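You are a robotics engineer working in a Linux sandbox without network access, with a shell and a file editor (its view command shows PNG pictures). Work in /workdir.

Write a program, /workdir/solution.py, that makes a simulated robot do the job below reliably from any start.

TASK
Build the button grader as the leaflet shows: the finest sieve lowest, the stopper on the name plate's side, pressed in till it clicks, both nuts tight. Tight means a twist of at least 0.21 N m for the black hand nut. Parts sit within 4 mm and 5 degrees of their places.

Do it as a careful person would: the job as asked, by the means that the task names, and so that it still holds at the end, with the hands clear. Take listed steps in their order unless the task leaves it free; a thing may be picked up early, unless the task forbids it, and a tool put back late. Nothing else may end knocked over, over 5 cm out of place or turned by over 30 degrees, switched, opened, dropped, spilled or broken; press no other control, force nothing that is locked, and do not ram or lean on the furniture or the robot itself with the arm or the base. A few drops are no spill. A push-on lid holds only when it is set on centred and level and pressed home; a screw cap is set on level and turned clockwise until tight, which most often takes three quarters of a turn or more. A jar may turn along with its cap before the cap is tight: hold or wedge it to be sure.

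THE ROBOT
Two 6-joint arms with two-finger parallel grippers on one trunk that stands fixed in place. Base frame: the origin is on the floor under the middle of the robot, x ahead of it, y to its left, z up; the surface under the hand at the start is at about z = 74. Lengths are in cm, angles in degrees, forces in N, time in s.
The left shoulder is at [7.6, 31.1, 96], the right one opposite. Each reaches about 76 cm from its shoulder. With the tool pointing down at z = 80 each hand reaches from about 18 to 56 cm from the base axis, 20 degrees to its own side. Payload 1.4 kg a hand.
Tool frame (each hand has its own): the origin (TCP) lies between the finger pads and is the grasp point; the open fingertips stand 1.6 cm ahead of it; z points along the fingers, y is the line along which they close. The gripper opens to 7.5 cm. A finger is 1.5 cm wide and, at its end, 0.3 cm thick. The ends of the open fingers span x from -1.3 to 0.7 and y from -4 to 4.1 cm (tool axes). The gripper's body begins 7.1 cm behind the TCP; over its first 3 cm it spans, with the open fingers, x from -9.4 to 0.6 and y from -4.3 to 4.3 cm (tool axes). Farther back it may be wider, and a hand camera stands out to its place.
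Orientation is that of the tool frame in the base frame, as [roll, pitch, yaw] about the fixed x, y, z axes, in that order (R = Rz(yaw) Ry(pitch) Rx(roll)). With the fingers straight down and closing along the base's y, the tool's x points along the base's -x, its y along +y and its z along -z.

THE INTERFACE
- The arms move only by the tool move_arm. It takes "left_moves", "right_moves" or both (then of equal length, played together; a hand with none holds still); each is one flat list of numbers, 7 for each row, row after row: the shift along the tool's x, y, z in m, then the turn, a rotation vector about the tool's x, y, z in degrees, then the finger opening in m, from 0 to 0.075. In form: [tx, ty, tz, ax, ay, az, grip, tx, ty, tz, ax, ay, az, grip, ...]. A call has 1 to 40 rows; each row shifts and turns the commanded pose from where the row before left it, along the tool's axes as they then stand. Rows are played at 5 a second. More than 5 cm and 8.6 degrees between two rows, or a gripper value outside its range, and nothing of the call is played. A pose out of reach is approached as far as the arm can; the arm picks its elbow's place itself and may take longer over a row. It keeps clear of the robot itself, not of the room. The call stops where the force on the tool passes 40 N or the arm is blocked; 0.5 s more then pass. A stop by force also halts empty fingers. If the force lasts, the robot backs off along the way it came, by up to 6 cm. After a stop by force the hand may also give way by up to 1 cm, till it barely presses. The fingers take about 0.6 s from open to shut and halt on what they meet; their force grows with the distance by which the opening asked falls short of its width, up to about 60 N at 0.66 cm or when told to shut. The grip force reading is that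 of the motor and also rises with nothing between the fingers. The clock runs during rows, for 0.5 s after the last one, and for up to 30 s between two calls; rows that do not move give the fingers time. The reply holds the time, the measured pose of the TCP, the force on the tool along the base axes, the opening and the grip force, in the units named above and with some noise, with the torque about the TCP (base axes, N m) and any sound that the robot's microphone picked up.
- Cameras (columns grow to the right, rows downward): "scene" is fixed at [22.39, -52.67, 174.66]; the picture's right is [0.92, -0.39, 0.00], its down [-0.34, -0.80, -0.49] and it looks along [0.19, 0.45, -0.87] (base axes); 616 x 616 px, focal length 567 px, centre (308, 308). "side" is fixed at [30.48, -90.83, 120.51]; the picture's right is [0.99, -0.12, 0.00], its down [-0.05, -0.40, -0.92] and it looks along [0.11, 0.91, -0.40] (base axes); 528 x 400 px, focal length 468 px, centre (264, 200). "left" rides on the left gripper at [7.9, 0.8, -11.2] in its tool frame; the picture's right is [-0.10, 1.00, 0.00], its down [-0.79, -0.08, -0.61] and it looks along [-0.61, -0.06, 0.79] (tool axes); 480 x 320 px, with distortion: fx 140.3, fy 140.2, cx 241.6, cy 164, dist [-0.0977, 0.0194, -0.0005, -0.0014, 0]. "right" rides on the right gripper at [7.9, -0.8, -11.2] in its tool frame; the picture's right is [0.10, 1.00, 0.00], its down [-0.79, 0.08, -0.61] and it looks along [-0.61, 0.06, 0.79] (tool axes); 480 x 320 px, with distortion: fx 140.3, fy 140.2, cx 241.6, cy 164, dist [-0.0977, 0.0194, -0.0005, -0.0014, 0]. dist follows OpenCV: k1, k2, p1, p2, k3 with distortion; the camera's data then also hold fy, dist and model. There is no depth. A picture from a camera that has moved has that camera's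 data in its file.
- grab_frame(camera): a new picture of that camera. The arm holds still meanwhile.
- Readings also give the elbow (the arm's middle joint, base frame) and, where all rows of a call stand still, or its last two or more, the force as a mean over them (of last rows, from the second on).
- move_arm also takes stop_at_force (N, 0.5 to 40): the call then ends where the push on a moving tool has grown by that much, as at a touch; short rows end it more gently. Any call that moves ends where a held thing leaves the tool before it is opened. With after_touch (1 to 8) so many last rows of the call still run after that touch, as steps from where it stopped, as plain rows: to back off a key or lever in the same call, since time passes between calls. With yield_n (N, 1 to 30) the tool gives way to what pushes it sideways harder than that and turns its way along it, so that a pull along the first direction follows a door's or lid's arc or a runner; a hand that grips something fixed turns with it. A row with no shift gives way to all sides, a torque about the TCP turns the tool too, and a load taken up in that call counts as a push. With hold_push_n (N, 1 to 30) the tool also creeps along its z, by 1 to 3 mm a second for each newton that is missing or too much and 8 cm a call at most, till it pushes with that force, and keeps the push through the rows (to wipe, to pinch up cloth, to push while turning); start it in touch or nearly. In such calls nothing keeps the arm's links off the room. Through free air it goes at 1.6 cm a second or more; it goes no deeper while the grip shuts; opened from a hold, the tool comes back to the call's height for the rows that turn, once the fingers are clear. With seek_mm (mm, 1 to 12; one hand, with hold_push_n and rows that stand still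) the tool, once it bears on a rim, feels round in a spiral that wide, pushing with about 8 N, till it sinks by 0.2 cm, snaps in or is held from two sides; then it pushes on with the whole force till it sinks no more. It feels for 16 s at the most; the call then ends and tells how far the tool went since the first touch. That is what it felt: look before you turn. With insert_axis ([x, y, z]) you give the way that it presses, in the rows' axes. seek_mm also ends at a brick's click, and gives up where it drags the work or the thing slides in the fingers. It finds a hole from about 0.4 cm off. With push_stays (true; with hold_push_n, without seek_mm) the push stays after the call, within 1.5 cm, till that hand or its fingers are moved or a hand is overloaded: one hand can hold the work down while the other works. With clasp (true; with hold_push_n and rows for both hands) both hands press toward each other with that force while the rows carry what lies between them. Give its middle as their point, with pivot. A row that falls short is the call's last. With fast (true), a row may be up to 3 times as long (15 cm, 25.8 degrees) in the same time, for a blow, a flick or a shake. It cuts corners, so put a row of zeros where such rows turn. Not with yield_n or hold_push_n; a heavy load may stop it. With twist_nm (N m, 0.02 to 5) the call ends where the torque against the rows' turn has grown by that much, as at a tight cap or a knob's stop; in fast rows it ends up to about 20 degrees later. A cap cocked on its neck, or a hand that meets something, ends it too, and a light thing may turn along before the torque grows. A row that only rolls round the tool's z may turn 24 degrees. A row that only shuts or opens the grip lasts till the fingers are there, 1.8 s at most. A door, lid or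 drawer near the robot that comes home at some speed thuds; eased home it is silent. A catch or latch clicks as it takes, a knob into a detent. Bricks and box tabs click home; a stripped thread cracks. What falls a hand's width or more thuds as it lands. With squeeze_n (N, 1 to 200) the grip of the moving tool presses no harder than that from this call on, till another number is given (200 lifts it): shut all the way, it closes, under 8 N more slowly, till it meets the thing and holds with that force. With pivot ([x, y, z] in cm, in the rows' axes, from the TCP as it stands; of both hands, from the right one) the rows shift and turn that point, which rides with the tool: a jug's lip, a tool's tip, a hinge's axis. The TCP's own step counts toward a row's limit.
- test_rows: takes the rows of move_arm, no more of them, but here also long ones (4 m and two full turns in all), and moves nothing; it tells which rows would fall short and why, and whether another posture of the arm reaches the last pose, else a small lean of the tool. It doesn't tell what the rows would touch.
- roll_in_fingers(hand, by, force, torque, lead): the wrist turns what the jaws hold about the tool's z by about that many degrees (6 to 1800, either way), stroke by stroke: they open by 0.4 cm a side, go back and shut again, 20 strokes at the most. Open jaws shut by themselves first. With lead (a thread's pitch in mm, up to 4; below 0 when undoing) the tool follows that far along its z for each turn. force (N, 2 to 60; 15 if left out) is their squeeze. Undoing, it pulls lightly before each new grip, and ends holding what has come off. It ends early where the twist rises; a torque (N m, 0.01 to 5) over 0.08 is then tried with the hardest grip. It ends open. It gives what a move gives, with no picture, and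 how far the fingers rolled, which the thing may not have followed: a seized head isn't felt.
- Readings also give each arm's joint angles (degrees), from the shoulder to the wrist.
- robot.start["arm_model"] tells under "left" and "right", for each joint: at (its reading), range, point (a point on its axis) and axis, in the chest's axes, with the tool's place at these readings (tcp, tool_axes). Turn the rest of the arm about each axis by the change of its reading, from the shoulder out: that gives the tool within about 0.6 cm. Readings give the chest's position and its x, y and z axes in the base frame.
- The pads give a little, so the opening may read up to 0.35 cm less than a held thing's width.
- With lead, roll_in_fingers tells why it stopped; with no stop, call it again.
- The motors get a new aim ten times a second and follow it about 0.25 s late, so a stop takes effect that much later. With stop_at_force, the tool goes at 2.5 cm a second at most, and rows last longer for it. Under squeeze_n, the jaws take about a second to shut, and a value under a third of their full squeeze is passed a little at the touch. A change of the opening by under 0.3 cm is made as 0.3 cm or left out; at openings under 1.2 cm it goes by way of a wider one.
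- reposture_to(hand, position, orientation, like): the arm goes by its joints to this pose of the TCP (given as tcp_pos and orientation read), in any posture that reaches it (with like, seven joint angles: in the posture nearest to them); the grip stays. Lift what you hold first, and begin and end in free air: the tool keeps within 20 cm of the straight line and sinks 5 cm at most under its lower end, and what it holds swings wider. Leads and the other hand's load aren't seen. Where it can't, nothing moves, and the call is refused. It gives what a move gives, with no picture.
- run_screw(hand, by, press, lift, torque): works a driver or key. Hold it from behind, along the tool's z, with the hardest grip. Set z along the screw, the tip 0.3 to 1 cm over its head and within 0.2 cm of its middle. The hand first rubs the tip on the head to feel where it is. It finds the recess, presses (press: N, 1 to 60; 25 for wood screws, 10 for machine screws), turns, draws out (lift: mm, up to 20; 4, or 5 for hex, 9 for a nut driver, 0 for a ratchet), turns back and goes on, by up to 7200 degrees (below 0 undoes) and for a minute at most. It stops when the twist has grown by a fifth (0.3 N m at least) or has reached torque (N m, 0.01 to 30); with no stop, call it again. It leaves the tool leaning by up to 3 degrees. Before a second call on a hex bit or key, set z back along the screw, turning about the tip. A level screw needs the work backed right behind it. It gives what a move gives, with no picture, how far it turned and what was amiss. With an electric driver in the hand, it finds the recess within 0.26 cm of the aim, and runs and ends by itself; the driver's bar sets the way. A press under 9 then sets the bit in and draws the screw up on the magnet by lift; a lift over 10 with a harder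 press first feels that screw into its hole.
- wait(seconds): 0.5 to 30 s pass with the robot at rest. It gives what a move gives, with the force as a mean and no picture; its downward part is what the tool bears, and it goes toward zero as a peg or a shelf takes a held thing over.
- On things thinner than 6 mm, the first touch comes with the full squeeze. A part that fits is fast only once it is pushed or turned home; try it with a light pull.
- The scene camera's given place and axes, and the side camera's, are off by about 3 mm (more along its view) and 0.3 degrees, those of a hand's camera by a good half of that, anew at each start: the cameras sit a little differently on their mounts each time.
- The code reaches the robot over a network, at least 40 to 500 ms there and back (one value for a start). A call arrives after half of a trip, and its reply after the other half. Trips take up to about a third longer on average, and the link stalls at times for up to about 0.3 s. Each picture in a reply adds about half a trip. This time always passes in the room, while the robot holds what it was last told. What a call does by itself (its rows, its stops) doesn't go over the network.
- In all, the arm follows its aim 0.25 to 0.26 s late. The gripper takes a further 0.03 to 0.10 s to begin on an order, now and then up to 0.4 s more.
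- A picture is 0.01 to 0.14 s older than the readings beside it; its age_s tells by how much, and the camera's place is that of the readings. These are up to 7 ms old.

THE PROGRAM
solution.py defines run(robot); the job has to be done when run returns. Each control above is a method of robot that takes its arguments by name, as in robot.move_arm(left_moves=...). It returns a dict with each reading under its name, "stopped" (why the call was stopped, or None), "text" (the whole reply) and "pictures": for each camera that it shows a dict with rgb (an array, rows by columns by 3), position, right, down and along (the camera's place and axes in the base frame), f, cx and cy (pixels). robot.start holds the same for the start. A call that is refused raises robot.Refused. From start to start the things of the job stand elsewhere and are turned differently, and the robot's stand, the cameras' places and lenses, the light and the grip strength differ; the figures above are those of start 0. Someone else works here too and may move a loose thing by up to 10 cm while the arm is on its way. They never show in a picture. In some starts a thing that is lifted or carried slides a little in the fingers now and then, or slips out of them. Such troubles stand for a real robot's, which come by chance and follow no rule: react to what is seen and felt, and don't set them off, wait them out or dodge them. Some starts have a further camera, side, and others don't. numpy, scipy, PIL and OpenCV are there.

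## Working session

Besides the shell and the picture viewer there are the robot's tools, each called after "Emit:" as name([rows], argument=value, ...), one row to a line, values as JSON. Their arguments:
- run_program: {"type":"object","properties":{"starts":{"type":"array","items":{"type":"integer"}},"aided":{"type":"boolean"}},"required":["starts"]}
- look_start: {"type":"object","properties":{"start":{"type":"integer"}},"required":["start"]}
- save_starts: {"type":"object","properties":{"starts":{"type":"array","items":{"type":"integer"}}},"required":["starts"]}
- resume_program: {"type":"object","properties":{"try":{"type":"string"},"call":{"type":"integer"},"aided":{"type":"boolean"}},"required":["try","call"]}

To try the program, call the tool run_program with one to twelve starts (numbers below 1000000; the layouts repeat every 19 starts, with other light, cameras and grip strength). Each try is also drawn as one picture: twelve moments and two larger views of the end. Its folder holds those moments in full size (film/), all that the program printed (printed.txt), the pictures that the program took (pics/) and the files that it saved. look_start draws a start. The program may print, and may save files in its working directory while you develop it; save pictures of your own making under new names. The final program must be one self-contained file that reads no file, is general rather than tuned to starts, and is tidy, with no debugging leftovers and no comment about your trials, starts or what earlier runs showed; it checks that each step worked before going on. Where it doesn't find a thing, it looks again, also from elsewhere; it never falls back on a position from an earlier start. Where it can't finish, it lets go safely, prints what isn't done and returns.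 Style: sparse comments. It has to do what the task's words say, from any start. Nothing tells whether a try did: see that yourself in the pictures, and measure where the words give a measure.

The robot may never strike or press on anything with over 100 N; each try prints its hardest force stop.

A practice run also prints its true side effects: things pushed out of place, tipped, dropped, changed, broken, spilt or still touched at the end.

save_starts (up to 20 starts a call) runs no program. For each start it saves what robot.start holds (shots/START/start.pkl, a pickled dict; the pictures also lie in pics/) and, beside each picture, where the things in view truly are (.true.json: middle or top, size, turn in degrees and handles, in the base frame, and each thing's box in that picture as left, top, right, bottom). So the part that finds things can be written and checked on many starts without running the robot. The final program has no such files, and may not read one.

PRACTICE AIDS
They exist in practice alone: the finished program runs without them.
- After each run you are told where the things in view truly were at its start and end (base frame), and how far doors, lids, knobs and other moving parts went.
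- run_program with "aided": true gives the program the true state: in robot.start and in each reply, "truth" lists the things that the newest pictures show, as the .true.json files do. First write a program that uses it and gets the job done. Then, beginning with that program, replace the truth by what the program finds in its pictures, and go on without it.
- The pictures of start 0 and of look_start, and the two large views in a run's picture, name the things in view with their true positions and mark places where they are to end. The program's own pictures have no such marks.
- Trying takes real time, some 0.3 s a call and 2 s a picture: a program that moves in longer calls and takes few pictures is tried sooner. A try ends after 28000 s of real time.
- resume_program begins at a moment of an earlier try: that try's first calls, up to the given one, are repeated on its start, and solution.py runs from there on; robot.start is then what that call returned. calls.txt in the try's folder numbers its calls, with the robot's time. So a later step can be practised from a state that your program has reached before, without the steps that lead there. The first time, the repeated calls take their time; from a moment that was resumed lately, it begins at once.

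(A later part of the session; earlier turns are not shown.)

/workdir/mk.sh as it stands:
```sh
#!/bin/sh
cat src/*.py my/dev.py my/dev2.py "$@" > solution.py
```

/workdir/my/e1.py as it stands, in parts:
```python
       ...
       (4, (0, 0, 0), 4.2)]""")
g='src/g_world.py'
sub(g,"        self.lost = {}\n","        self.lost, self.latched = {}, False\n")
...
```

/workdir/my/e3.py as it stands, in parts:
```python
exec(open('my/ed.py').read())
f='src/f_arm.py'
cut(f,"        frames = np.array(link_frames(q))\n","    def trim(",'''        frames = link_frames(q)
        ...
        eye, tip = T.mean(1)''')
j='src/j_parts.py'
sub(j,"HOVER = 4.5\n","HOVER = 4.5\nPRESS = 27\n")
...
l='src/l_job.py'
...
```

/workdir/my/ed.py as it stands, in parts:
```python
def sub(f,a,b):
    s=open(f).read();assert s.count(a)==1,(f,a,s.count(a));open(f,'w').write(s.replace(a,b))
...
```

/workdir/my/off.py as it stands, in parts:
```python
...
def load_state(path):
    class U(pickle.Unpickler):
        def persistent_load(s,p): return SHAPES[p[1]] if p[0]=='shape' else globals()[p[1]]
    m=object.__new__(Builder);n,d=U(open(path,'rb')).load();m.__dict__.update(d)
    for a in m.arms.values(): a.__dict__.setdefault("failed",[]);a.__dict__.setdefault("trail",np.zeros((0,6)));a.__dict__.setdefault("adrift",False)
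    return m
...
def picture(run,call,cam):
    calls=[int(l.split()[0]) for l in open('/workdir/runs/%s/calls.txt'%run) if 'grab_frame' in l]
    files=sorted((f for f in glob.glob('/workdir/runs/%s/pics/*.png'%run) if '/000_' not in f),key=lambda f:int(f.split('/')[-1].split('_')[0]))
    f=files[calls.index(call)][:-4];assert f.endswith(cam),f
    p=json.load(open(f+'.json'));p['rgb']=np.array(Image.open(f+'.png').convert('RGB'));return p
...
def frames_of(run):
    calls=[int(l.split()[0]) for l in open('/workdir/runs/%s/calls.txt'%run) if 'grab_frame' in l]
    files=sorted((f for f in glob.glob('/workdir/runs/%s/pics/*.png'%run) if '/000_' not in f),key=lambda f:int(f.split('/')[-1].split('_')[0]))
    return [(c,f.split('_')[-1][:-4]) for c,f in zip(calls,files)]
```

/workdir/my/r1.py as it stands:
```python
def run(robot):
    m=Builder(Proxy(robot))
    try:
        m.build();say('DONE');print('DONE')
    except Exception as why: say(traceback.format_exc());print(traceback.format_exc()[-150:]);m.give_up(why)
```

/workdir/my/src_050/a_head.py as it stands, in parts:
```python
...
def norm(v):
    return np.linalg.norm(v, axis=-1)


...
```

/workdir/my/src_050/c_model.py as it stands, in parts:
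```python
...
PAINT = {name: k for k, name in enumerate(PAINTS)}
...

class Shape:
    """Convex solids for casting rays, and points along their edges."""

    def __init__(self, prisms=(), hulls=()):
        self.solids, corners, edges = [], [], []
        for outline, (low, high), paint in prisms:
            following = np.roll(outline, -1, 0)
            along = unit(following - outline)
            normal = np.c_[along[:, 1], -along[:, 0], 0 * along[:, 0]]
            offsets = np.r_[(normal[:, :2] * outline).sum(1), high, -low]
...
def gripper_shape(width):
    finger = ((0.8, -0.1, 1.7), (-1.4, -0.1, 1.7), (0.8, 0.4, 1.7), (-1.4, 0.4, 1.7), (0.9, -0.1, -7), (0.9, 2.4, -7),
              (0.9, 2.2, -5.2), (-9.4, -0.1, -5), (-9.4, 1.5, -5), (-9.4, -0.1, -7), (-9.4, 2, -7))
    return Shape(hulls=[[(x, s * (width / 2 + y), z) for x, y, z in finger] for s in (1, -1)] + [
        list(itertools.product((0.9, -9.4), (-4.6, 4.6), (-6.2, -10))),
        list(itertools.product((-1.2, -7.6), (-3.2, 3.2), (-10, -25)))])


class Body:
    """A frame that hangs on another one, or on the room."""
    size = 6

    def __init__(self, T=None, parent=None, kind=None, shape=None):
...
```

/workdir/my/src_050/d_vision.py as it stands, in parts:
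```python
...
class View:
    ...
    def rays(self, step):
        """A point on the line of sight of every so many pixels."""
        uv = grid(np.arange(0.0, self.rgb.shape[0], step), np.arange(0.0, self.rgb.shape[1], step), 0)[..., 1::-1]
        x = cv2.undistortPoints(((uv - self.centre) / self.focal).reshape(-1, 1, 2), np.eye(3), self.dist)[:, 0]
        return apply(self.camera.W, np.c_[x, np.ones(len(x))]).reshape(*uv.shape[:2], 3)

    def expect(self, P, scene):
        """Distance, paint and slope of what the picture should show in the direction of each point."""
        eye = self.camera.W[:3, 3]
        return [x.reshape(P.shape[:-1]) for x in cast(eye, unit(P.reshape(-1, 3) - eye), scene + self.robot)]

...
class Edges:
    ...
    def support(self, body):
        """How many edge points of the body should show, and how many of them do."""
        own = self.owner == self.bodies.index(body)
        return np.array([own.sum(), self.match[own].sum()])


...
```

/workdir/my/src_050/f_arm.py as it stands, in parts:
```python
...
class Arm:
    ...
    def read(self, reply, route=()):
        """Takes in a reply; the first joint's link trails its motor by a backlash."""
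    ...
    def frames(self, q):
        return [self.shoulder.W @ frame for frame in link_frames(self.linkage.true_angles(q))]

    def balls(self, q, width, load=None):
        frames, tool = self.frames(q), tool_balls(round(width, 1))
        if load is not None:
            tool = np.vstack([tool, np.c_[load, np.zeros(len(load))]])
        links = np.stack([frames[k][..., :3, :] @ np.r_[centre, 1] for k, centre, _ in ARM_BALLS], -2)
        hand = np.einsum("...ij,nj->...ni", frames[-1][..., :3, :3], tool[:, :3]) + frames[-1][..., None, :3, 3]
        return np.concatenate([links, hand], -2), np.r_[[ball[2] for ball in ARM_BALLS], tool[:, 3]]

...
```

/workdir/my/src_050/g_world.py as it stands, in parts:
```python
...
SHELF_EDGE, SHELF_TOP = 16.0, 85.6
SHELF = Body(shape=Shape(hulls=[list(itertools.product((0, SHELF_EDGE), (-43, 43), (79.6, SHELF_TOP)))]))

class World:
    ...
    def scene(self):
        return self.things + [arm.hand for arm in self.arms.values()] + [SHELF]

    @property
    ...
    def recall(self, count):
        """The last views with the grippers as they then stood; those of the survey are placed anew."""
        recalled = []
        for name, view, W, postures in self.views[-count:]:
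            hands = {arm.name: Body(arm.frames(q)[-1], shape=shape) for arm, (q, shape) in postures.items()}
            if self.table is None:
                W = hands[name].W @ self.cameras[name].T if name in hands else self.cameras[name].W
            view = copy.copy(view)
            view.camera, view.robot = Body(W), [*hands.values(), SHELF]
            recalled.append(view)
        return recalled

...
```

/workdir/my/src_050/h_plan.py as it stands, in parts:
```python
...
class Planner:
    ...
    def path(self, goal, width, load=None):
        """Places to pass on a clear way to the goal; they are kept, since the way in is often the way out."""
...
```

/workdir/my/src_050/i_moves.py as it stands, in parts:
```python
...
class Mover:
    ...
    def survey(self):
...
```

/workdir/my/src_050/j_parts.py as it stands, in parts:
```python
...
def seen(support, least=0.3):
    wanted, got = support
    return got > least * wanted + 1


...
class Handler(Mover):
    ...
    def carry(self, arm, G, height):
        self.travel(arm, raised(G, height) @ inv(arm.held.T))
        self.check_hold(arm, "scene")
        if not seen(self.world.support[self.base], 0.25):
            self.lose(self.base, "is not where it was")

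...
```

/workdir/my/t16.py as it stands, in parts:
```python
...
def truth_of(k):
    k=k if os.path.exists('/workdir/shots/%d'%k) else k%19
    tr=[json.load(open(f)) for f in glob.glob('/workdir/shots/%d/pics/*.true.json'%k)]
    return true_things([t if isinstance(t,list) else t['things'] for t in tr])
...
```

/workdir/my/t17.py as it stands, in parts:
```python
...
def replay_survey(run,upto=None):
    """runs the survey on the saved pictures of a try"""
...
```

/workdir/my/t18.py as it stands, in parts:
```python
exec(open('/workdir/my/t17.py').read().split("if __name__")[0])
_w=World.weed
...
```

View /tmp/a.png

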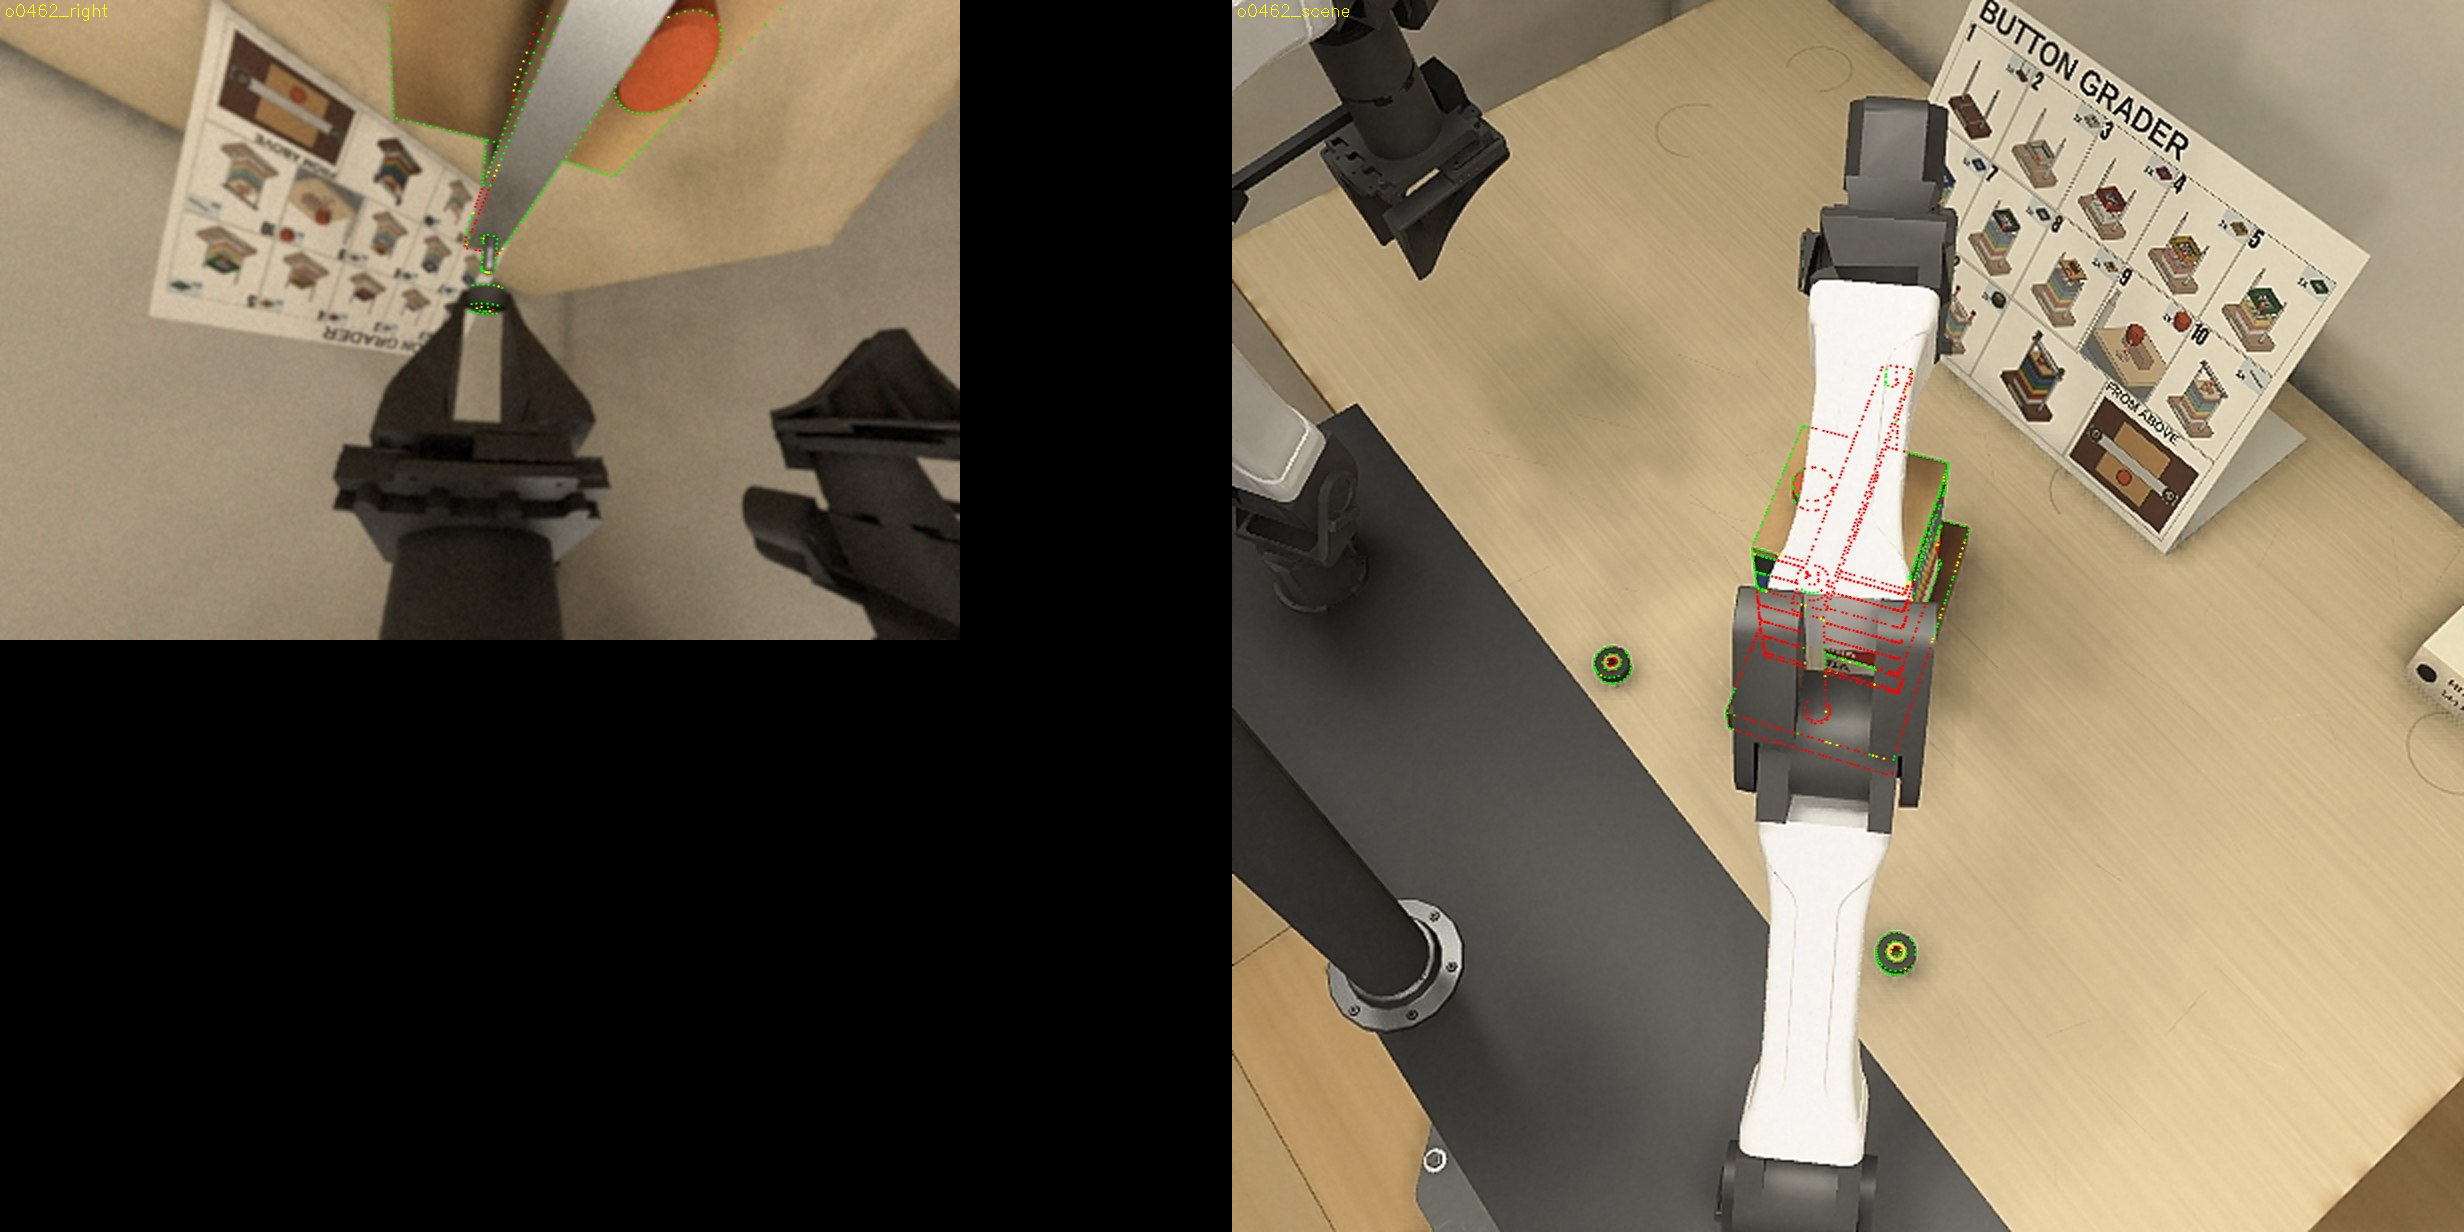

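```bash
cd /workdir && export OMP_NUM_THREADS=1 OPENBLAS_NUM_THREADS=1; python3 - <<'E'
import sys; sys.path.insert(0,'my')
from ed import sub
f='src/c_model.py'
sub(f,'''class Shape:
''','''def slab(xs, ys, zs):
    return list(itertools.product(xs, ys, zs))


class Shape:
''')
sub(f,'''    return Shape(hulls=[[(x, s * (width / 2 + y), z) for x, y, z in finger] for s in (1, -1)] + [
        list(itertools.product((0.9, -9.4), (-4.6, 4.6), (-6.2, -10))),
        list(itertools.product((-1.2, -7.6), (-3.2, 3.2), (-10, -25)))])
''','''    return Shape(hulls=[[(x, s * (width / 2 + y), z) for x, y, z in finger] for s in (1, -1)]
                 + [slab((0.9, -9.4), (-4.6, 4.6), (-6.2, -10)), slab((-1.2, -7.6), (-3.2, 3.2), (-10, -25))])


# The upper arm, the forearm and the wrist, as they hide things from a camera.
LIMBS = (Shape(hulls=[slab((-3.5, 3.5), (-4, 4), (0, 26))]),
         Shape(hulls=[slab((-4, 6), (-4.8, 4.8), (-4, 8)), slab((6, 28), (-3.5, 3.5), (2.5, 9.5))]),
         Shape(hulls=[slab((0, 11), (-3.5, 3.5), (-3, 9))]))
''')
f='src/f_arm.py'
sub(f,'''    def balls(self, q''','''    def limbs(self, q):
        return [Body(frame, shape=shape) for frame, shape in zip(self.frames(q)[1:], LIMBS)]

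    def balls(self, q''')
f='src/g_world.py'
sub(f,'list(itertools.product((0, SHELF_EDGE), (-43, 43), (79.6, SHELF_TOP)))','slab((0, SHELF_EDGE), (-43, 43), (79.6, SHELF_TOP))')
sub(f,'''        return self.things + [arm.hand for arm in self.arms.values()] + [SHELF]
''','''        return self.things + [SHELF] + [body for arm in self.arms.values() for body in (arm.hand, *arm.limbs(arm.linkage.q))]
''')
sub(f,'''            view.camera, view.robot = Body(W), [*hands.values(), SHELF]
''','''            limbs = [limb for arm, (q, _) in postures.items() for limb in arm.limbs(q)]
            view.camera, view.robot = Body(W), [*hands.values(), *limbs, SHELF]
''')
sub(f,'with the grippers as they then stood','with the arms as they then stood')
E
cat > my/t24.py <<'E'
import sys; sys.path.insert(0,'my')
from off import *
ims=[]
for run,st,cams in (('051_start97','rec462',('scene',)),('051_start96','step3',('scene',)),('051_start93','step9',('scene',)),('051_start90','step5',('scene',)),('051_start90','in8',('scene',)),('051_start88','in11',('scene',))):
    m=load_state('runs/%s/%s.pkl'%(run,st))
    n=[int(l.split('#')[1].split()[0]) for l in open('runs/%s/log.txt'%run) if l.strip().endswith('STATE '+st)][0]
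    fr=[c for c,cam in frames_of(run) if cam=='scene' and c<=n][-1]
    print(run,n,fr)
    v=View(picture(run,fr,'scene'),m.world.cameras['scene'])
    d,p,s=v.expect(v.rays(1),m.world.scene)
    im=v.rgb[:,:,::-1].astype(np.uint8).copy()
    e=cv2.morphologyEx(np.uint8(p==PAINT['robot']),cv2.MORPH_GRADIENT,np.ones((2,2)))
    im[e>0]=(0,0,255);ims.append(im)
cv2.imwrite('/tmp/a.png',np.vstack([np.hstack(ims[:3]),np.hstack(ims[3:])]))
E
python3 my/t24.py
```

```text
051_start97 462 462
051_start96 129 129
051_start93 376 376
051_start90 234 234
051_start90 496 492
051_start88 542 536
```

View /tmp/a.png

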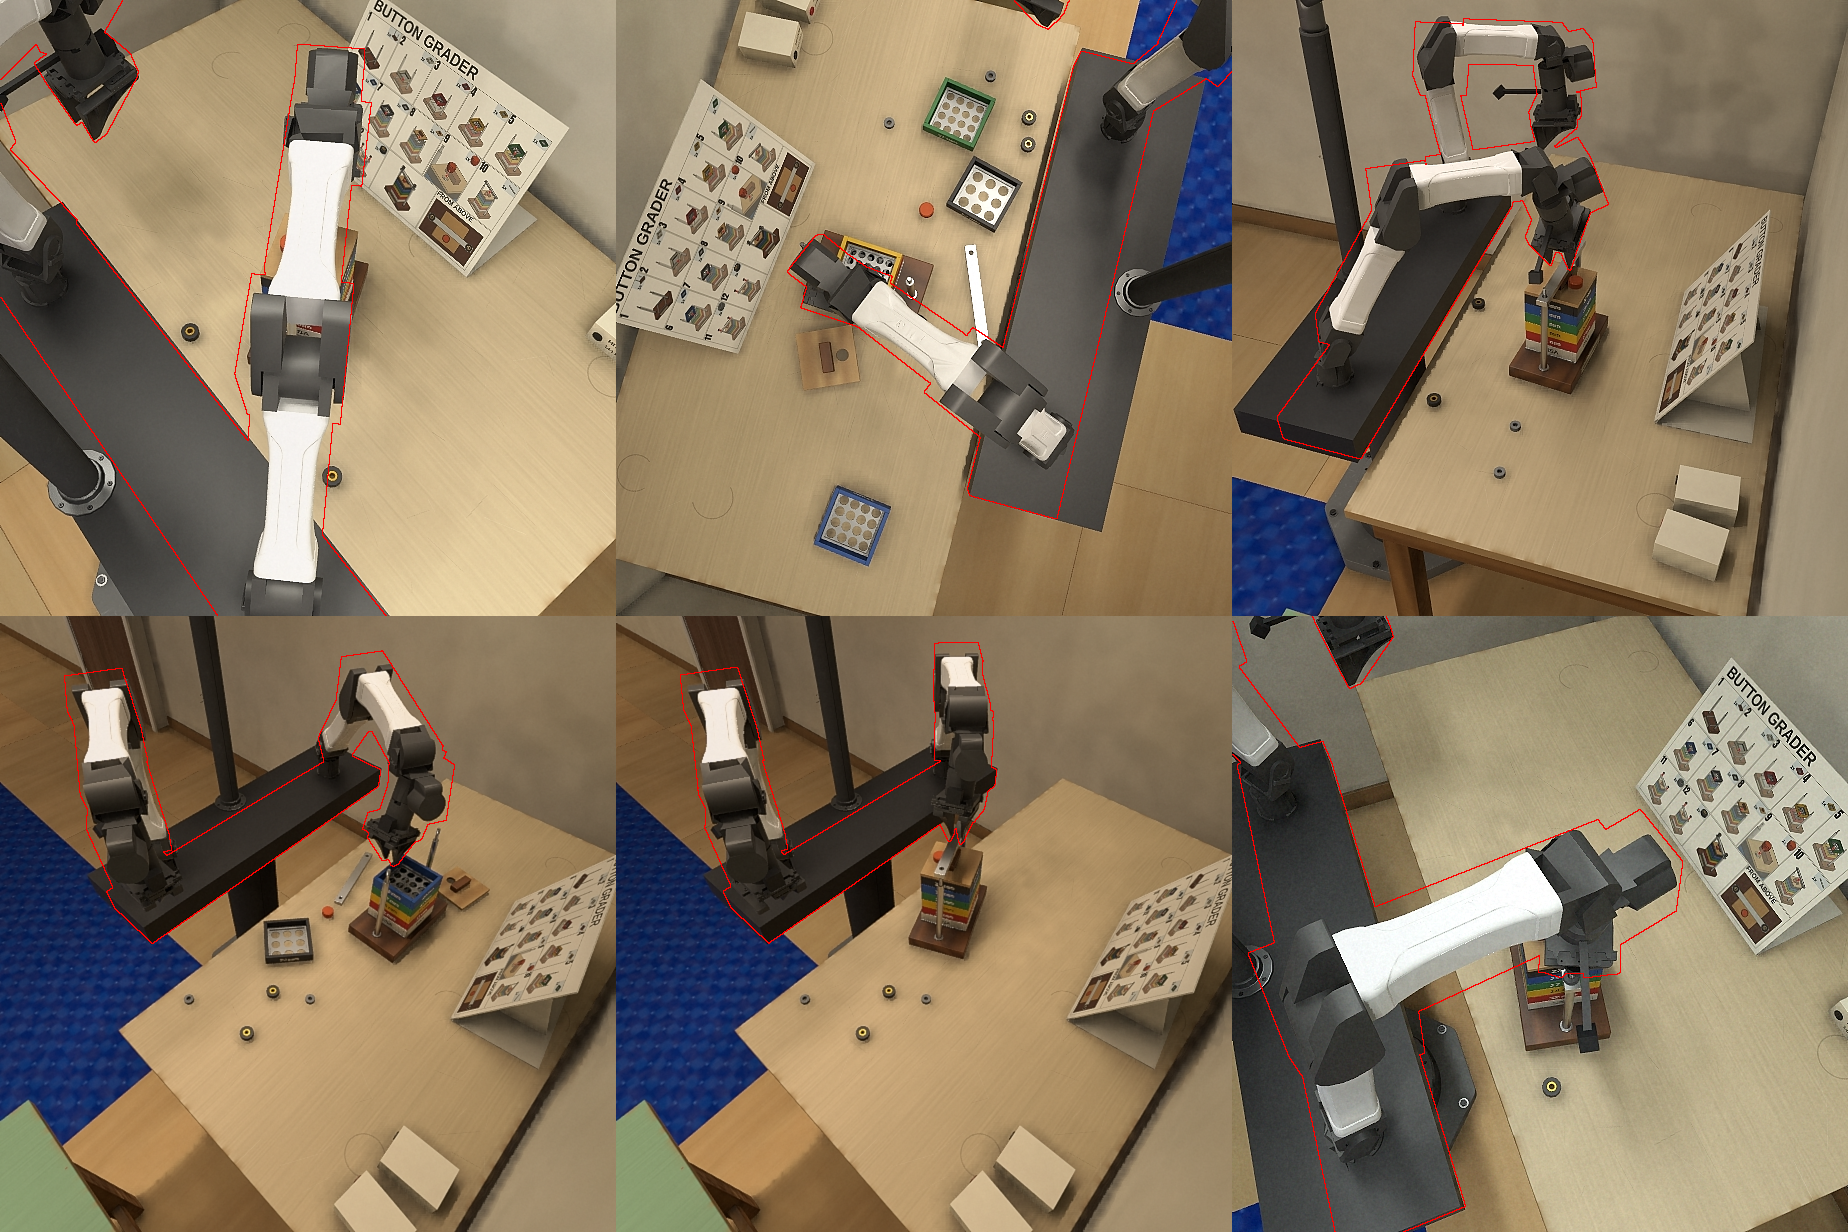

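```bash
cd /workdir && export OMP_NUM_THREADS=1 OPENBLAS_NUM_THREADS=1; python3 - <<'E'
import sys; sys.path.insert(0,'my')
from ed import sub
sub('src/j_parts.py','''        if not seen(self.world.support[self.base], 0.25):''','''        if not seen(sum(self.world.support[thing] for thing in [self.base] + self.built), 0.25):''')
E
cat my/t17.py; cat my/t16.py; nproc
```

```text
exec(open('/workdir/my/off.py').read())
def replay_survey(run,upto=None):
    """runs the survey on the saved pictures of a try"""
    k=int(run.split('start')[1]);fr=frames_of(run)[:14]
    class Rb:
        start=pickle.load(open('/workdir/shots/%d/start.pkl'%k,'rb'))
        def grab_frame(camera):
            n,c=fr.pop(0);assert c==camera
            if c in m.arms: put_arm(m,run,n,c)
            return {'pictures':{c:picture(run,n,c)},'text':''}
    m=Builder(Rb)
    def play(arm,route,*a,**k): arm.linkage.set(route[-1])
    m.play=play
    return m
if __name__=='__main__':
    run=sys.argv[1];m=replay_survey(run);w=m.world
    _s=World.search
    def search(s,kinds,count,least=1.0):
        if count==13:
            views=s.recall(13)
            for th in s.things:
                still=[o for o in s.things if o is not th]
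                print(th.kind,xy(th.W),'%.2f'%s.judge(th.kind,th.W,sharpest(views,th.W),still).score)
        _s(s,kinds,count,least)
        if count==1:
            v=s.recall(1);print([(th.kind,round(s.judge(th.kind,th.W,v,[o for o in s.things if o is not th]).score,2)) for th in s.things])
            cv2.imwrite('/tmp/a0.png',draw(Edges(v[0],s.things,s.things+v[0].robot,3),2))
    World.search=search
    m.survey()
exec(open('/workdir/my/off.py').read())
import os
def truth_of(k):
    k=k if os.path.exists('/workdir/shots/%d'%k) else k%19
    tr=[json.load(open(f)) for f in glob.glob('/workdir/shots/%d/pics/*.true.json'%k)]
    return true_things([t if isinstance(t,list) else t['things'] for t in tr])
if __name__=='__main__':
  for r in sys.argv[1:]:
    for d in sorted(glob.glob('/workdir/runs/%s_*/step0.pkl'%r)):
        k=int(d.split('start')[1].split('/')[0]);m=load_state(d);T=truth_of(k);out=[]
        for th in m.world.things:
            e=min([norm((t.W-th.W)[:2,3]) for t in T if t.kind==th.kind],default=-1)
            if e>1.5 or e<0: out.append('%s at %s err %.1f'%(th.kind,xy(th.W),e))
        print(d.split('/')[-2],len(m.world.things),len(T),out)
1
```

```bash
cd /workdir && export OMP_NUM_THREADS=1 OPENBLAS_NUM_THREADS=1; ls shots | sort -n | tr '\n' ' '; cat > my/t25.py <<'E'
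import sys
src=open('/workdir/my/t17.py').read().split("if __name__")[0];exec(src)
exec(open('/workdir/my/t16.py').read().split("if __name__")[0])
for run in sys.argv[1:]:
    t=time.time();m=replay_survey(run);m.survey();k=int(run.split('start')[1]);T=truth_of(k)
    old=load_state('/workdir/runs/%s/step0.pkl'%run)
    def errs(m): return [min([norm((t.W-th.W)[:2,3]) for t in T if t.kind==th.kind],default=-1) for th in m.world.things]
    print(run,len(old.world.things),len(m.world.things),'max err %.2f %.2f'%(max(errs(old)),max(errs(m))),'table',(old.world.table>0).sum(),(m.world.table>0).sum(),'tall',(old.world.tall<0).sum(),(m.world.tall<0).sum(),'%.0fs'%(time.time()-t),flush=True)
E
ls -d runs/04[1-9]_start* | sed 's/runs.//' | while read r; do k=${r#*start}; [ -d shots/$k ] && echo $r; done | tr '\n' ' '
```

```text
0 1 2 3 4 5 6 7 8 9 10 11 12 13 14 15 16 17 18 38 39 40 41 42 43 44 45 46 47 48 49 045_start38 045_start39 045_start40 045_start41 045_start42 045_start43 045_start44 045_start45 045_start46 045_start47 045_start48 045_start49 
```

```bash
cd /workdir && export OMP_NUM_THREADS=1 OPENBLAS_NUM_THREADS=1; timeout 570 python3 my/t25.py $(ls -d runs/045_start* | sed 's/runs.//') 2>&1 | tail -20
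```

```text
045_start38 14 14 max err 0.57 0.59 table 8312 8244 tall 2146 2198 19s
045_start39 14 14 max err 1.10 1.03 table 8065 8062 tall 3718 3743 14s
045_start40 14 14 max err 0.46 0.48 table 7936 7884 tall 3742 3781 15s
045_start41 14 14 max err 0.86 0.85 table 8116 8105 tall 3000 3007 17s
045_start42 14 14 max err 0.72 0.71 table 7812 7813 tall 2034 2039 14s
045_start43 14 14 max err 1.49 1.48 table 8285 8278 tall 2223 2227 14s
045_start44 14 14 max err 0.86 0.87 table 8045 8013 tall 1973 2006 14s
045_start45 14 14 max err 0.69 0.65 table 8022 8017 tall 2426 2433 16s
045_start46 14 14 max err 0.90 0.89 table 7829 7936 tall 3697 3615 14s
045_start47 14 14 max err 58.29 1.27 table 7801 7773 tall 4020 3992 16s
045_start48 14 14 max err 0.57 0.59 table 8074 8107 tall 2344 2308 16s
045_start49 14 14 max err 0.58 0.55 table 8102 8110 tall 2359 2364 15s
```

```bash
cd /workdir && ./mk.sh my/r1.py && rm -rf my/src_052 && cp -r src my/src_052
```

```text
(no output)
```

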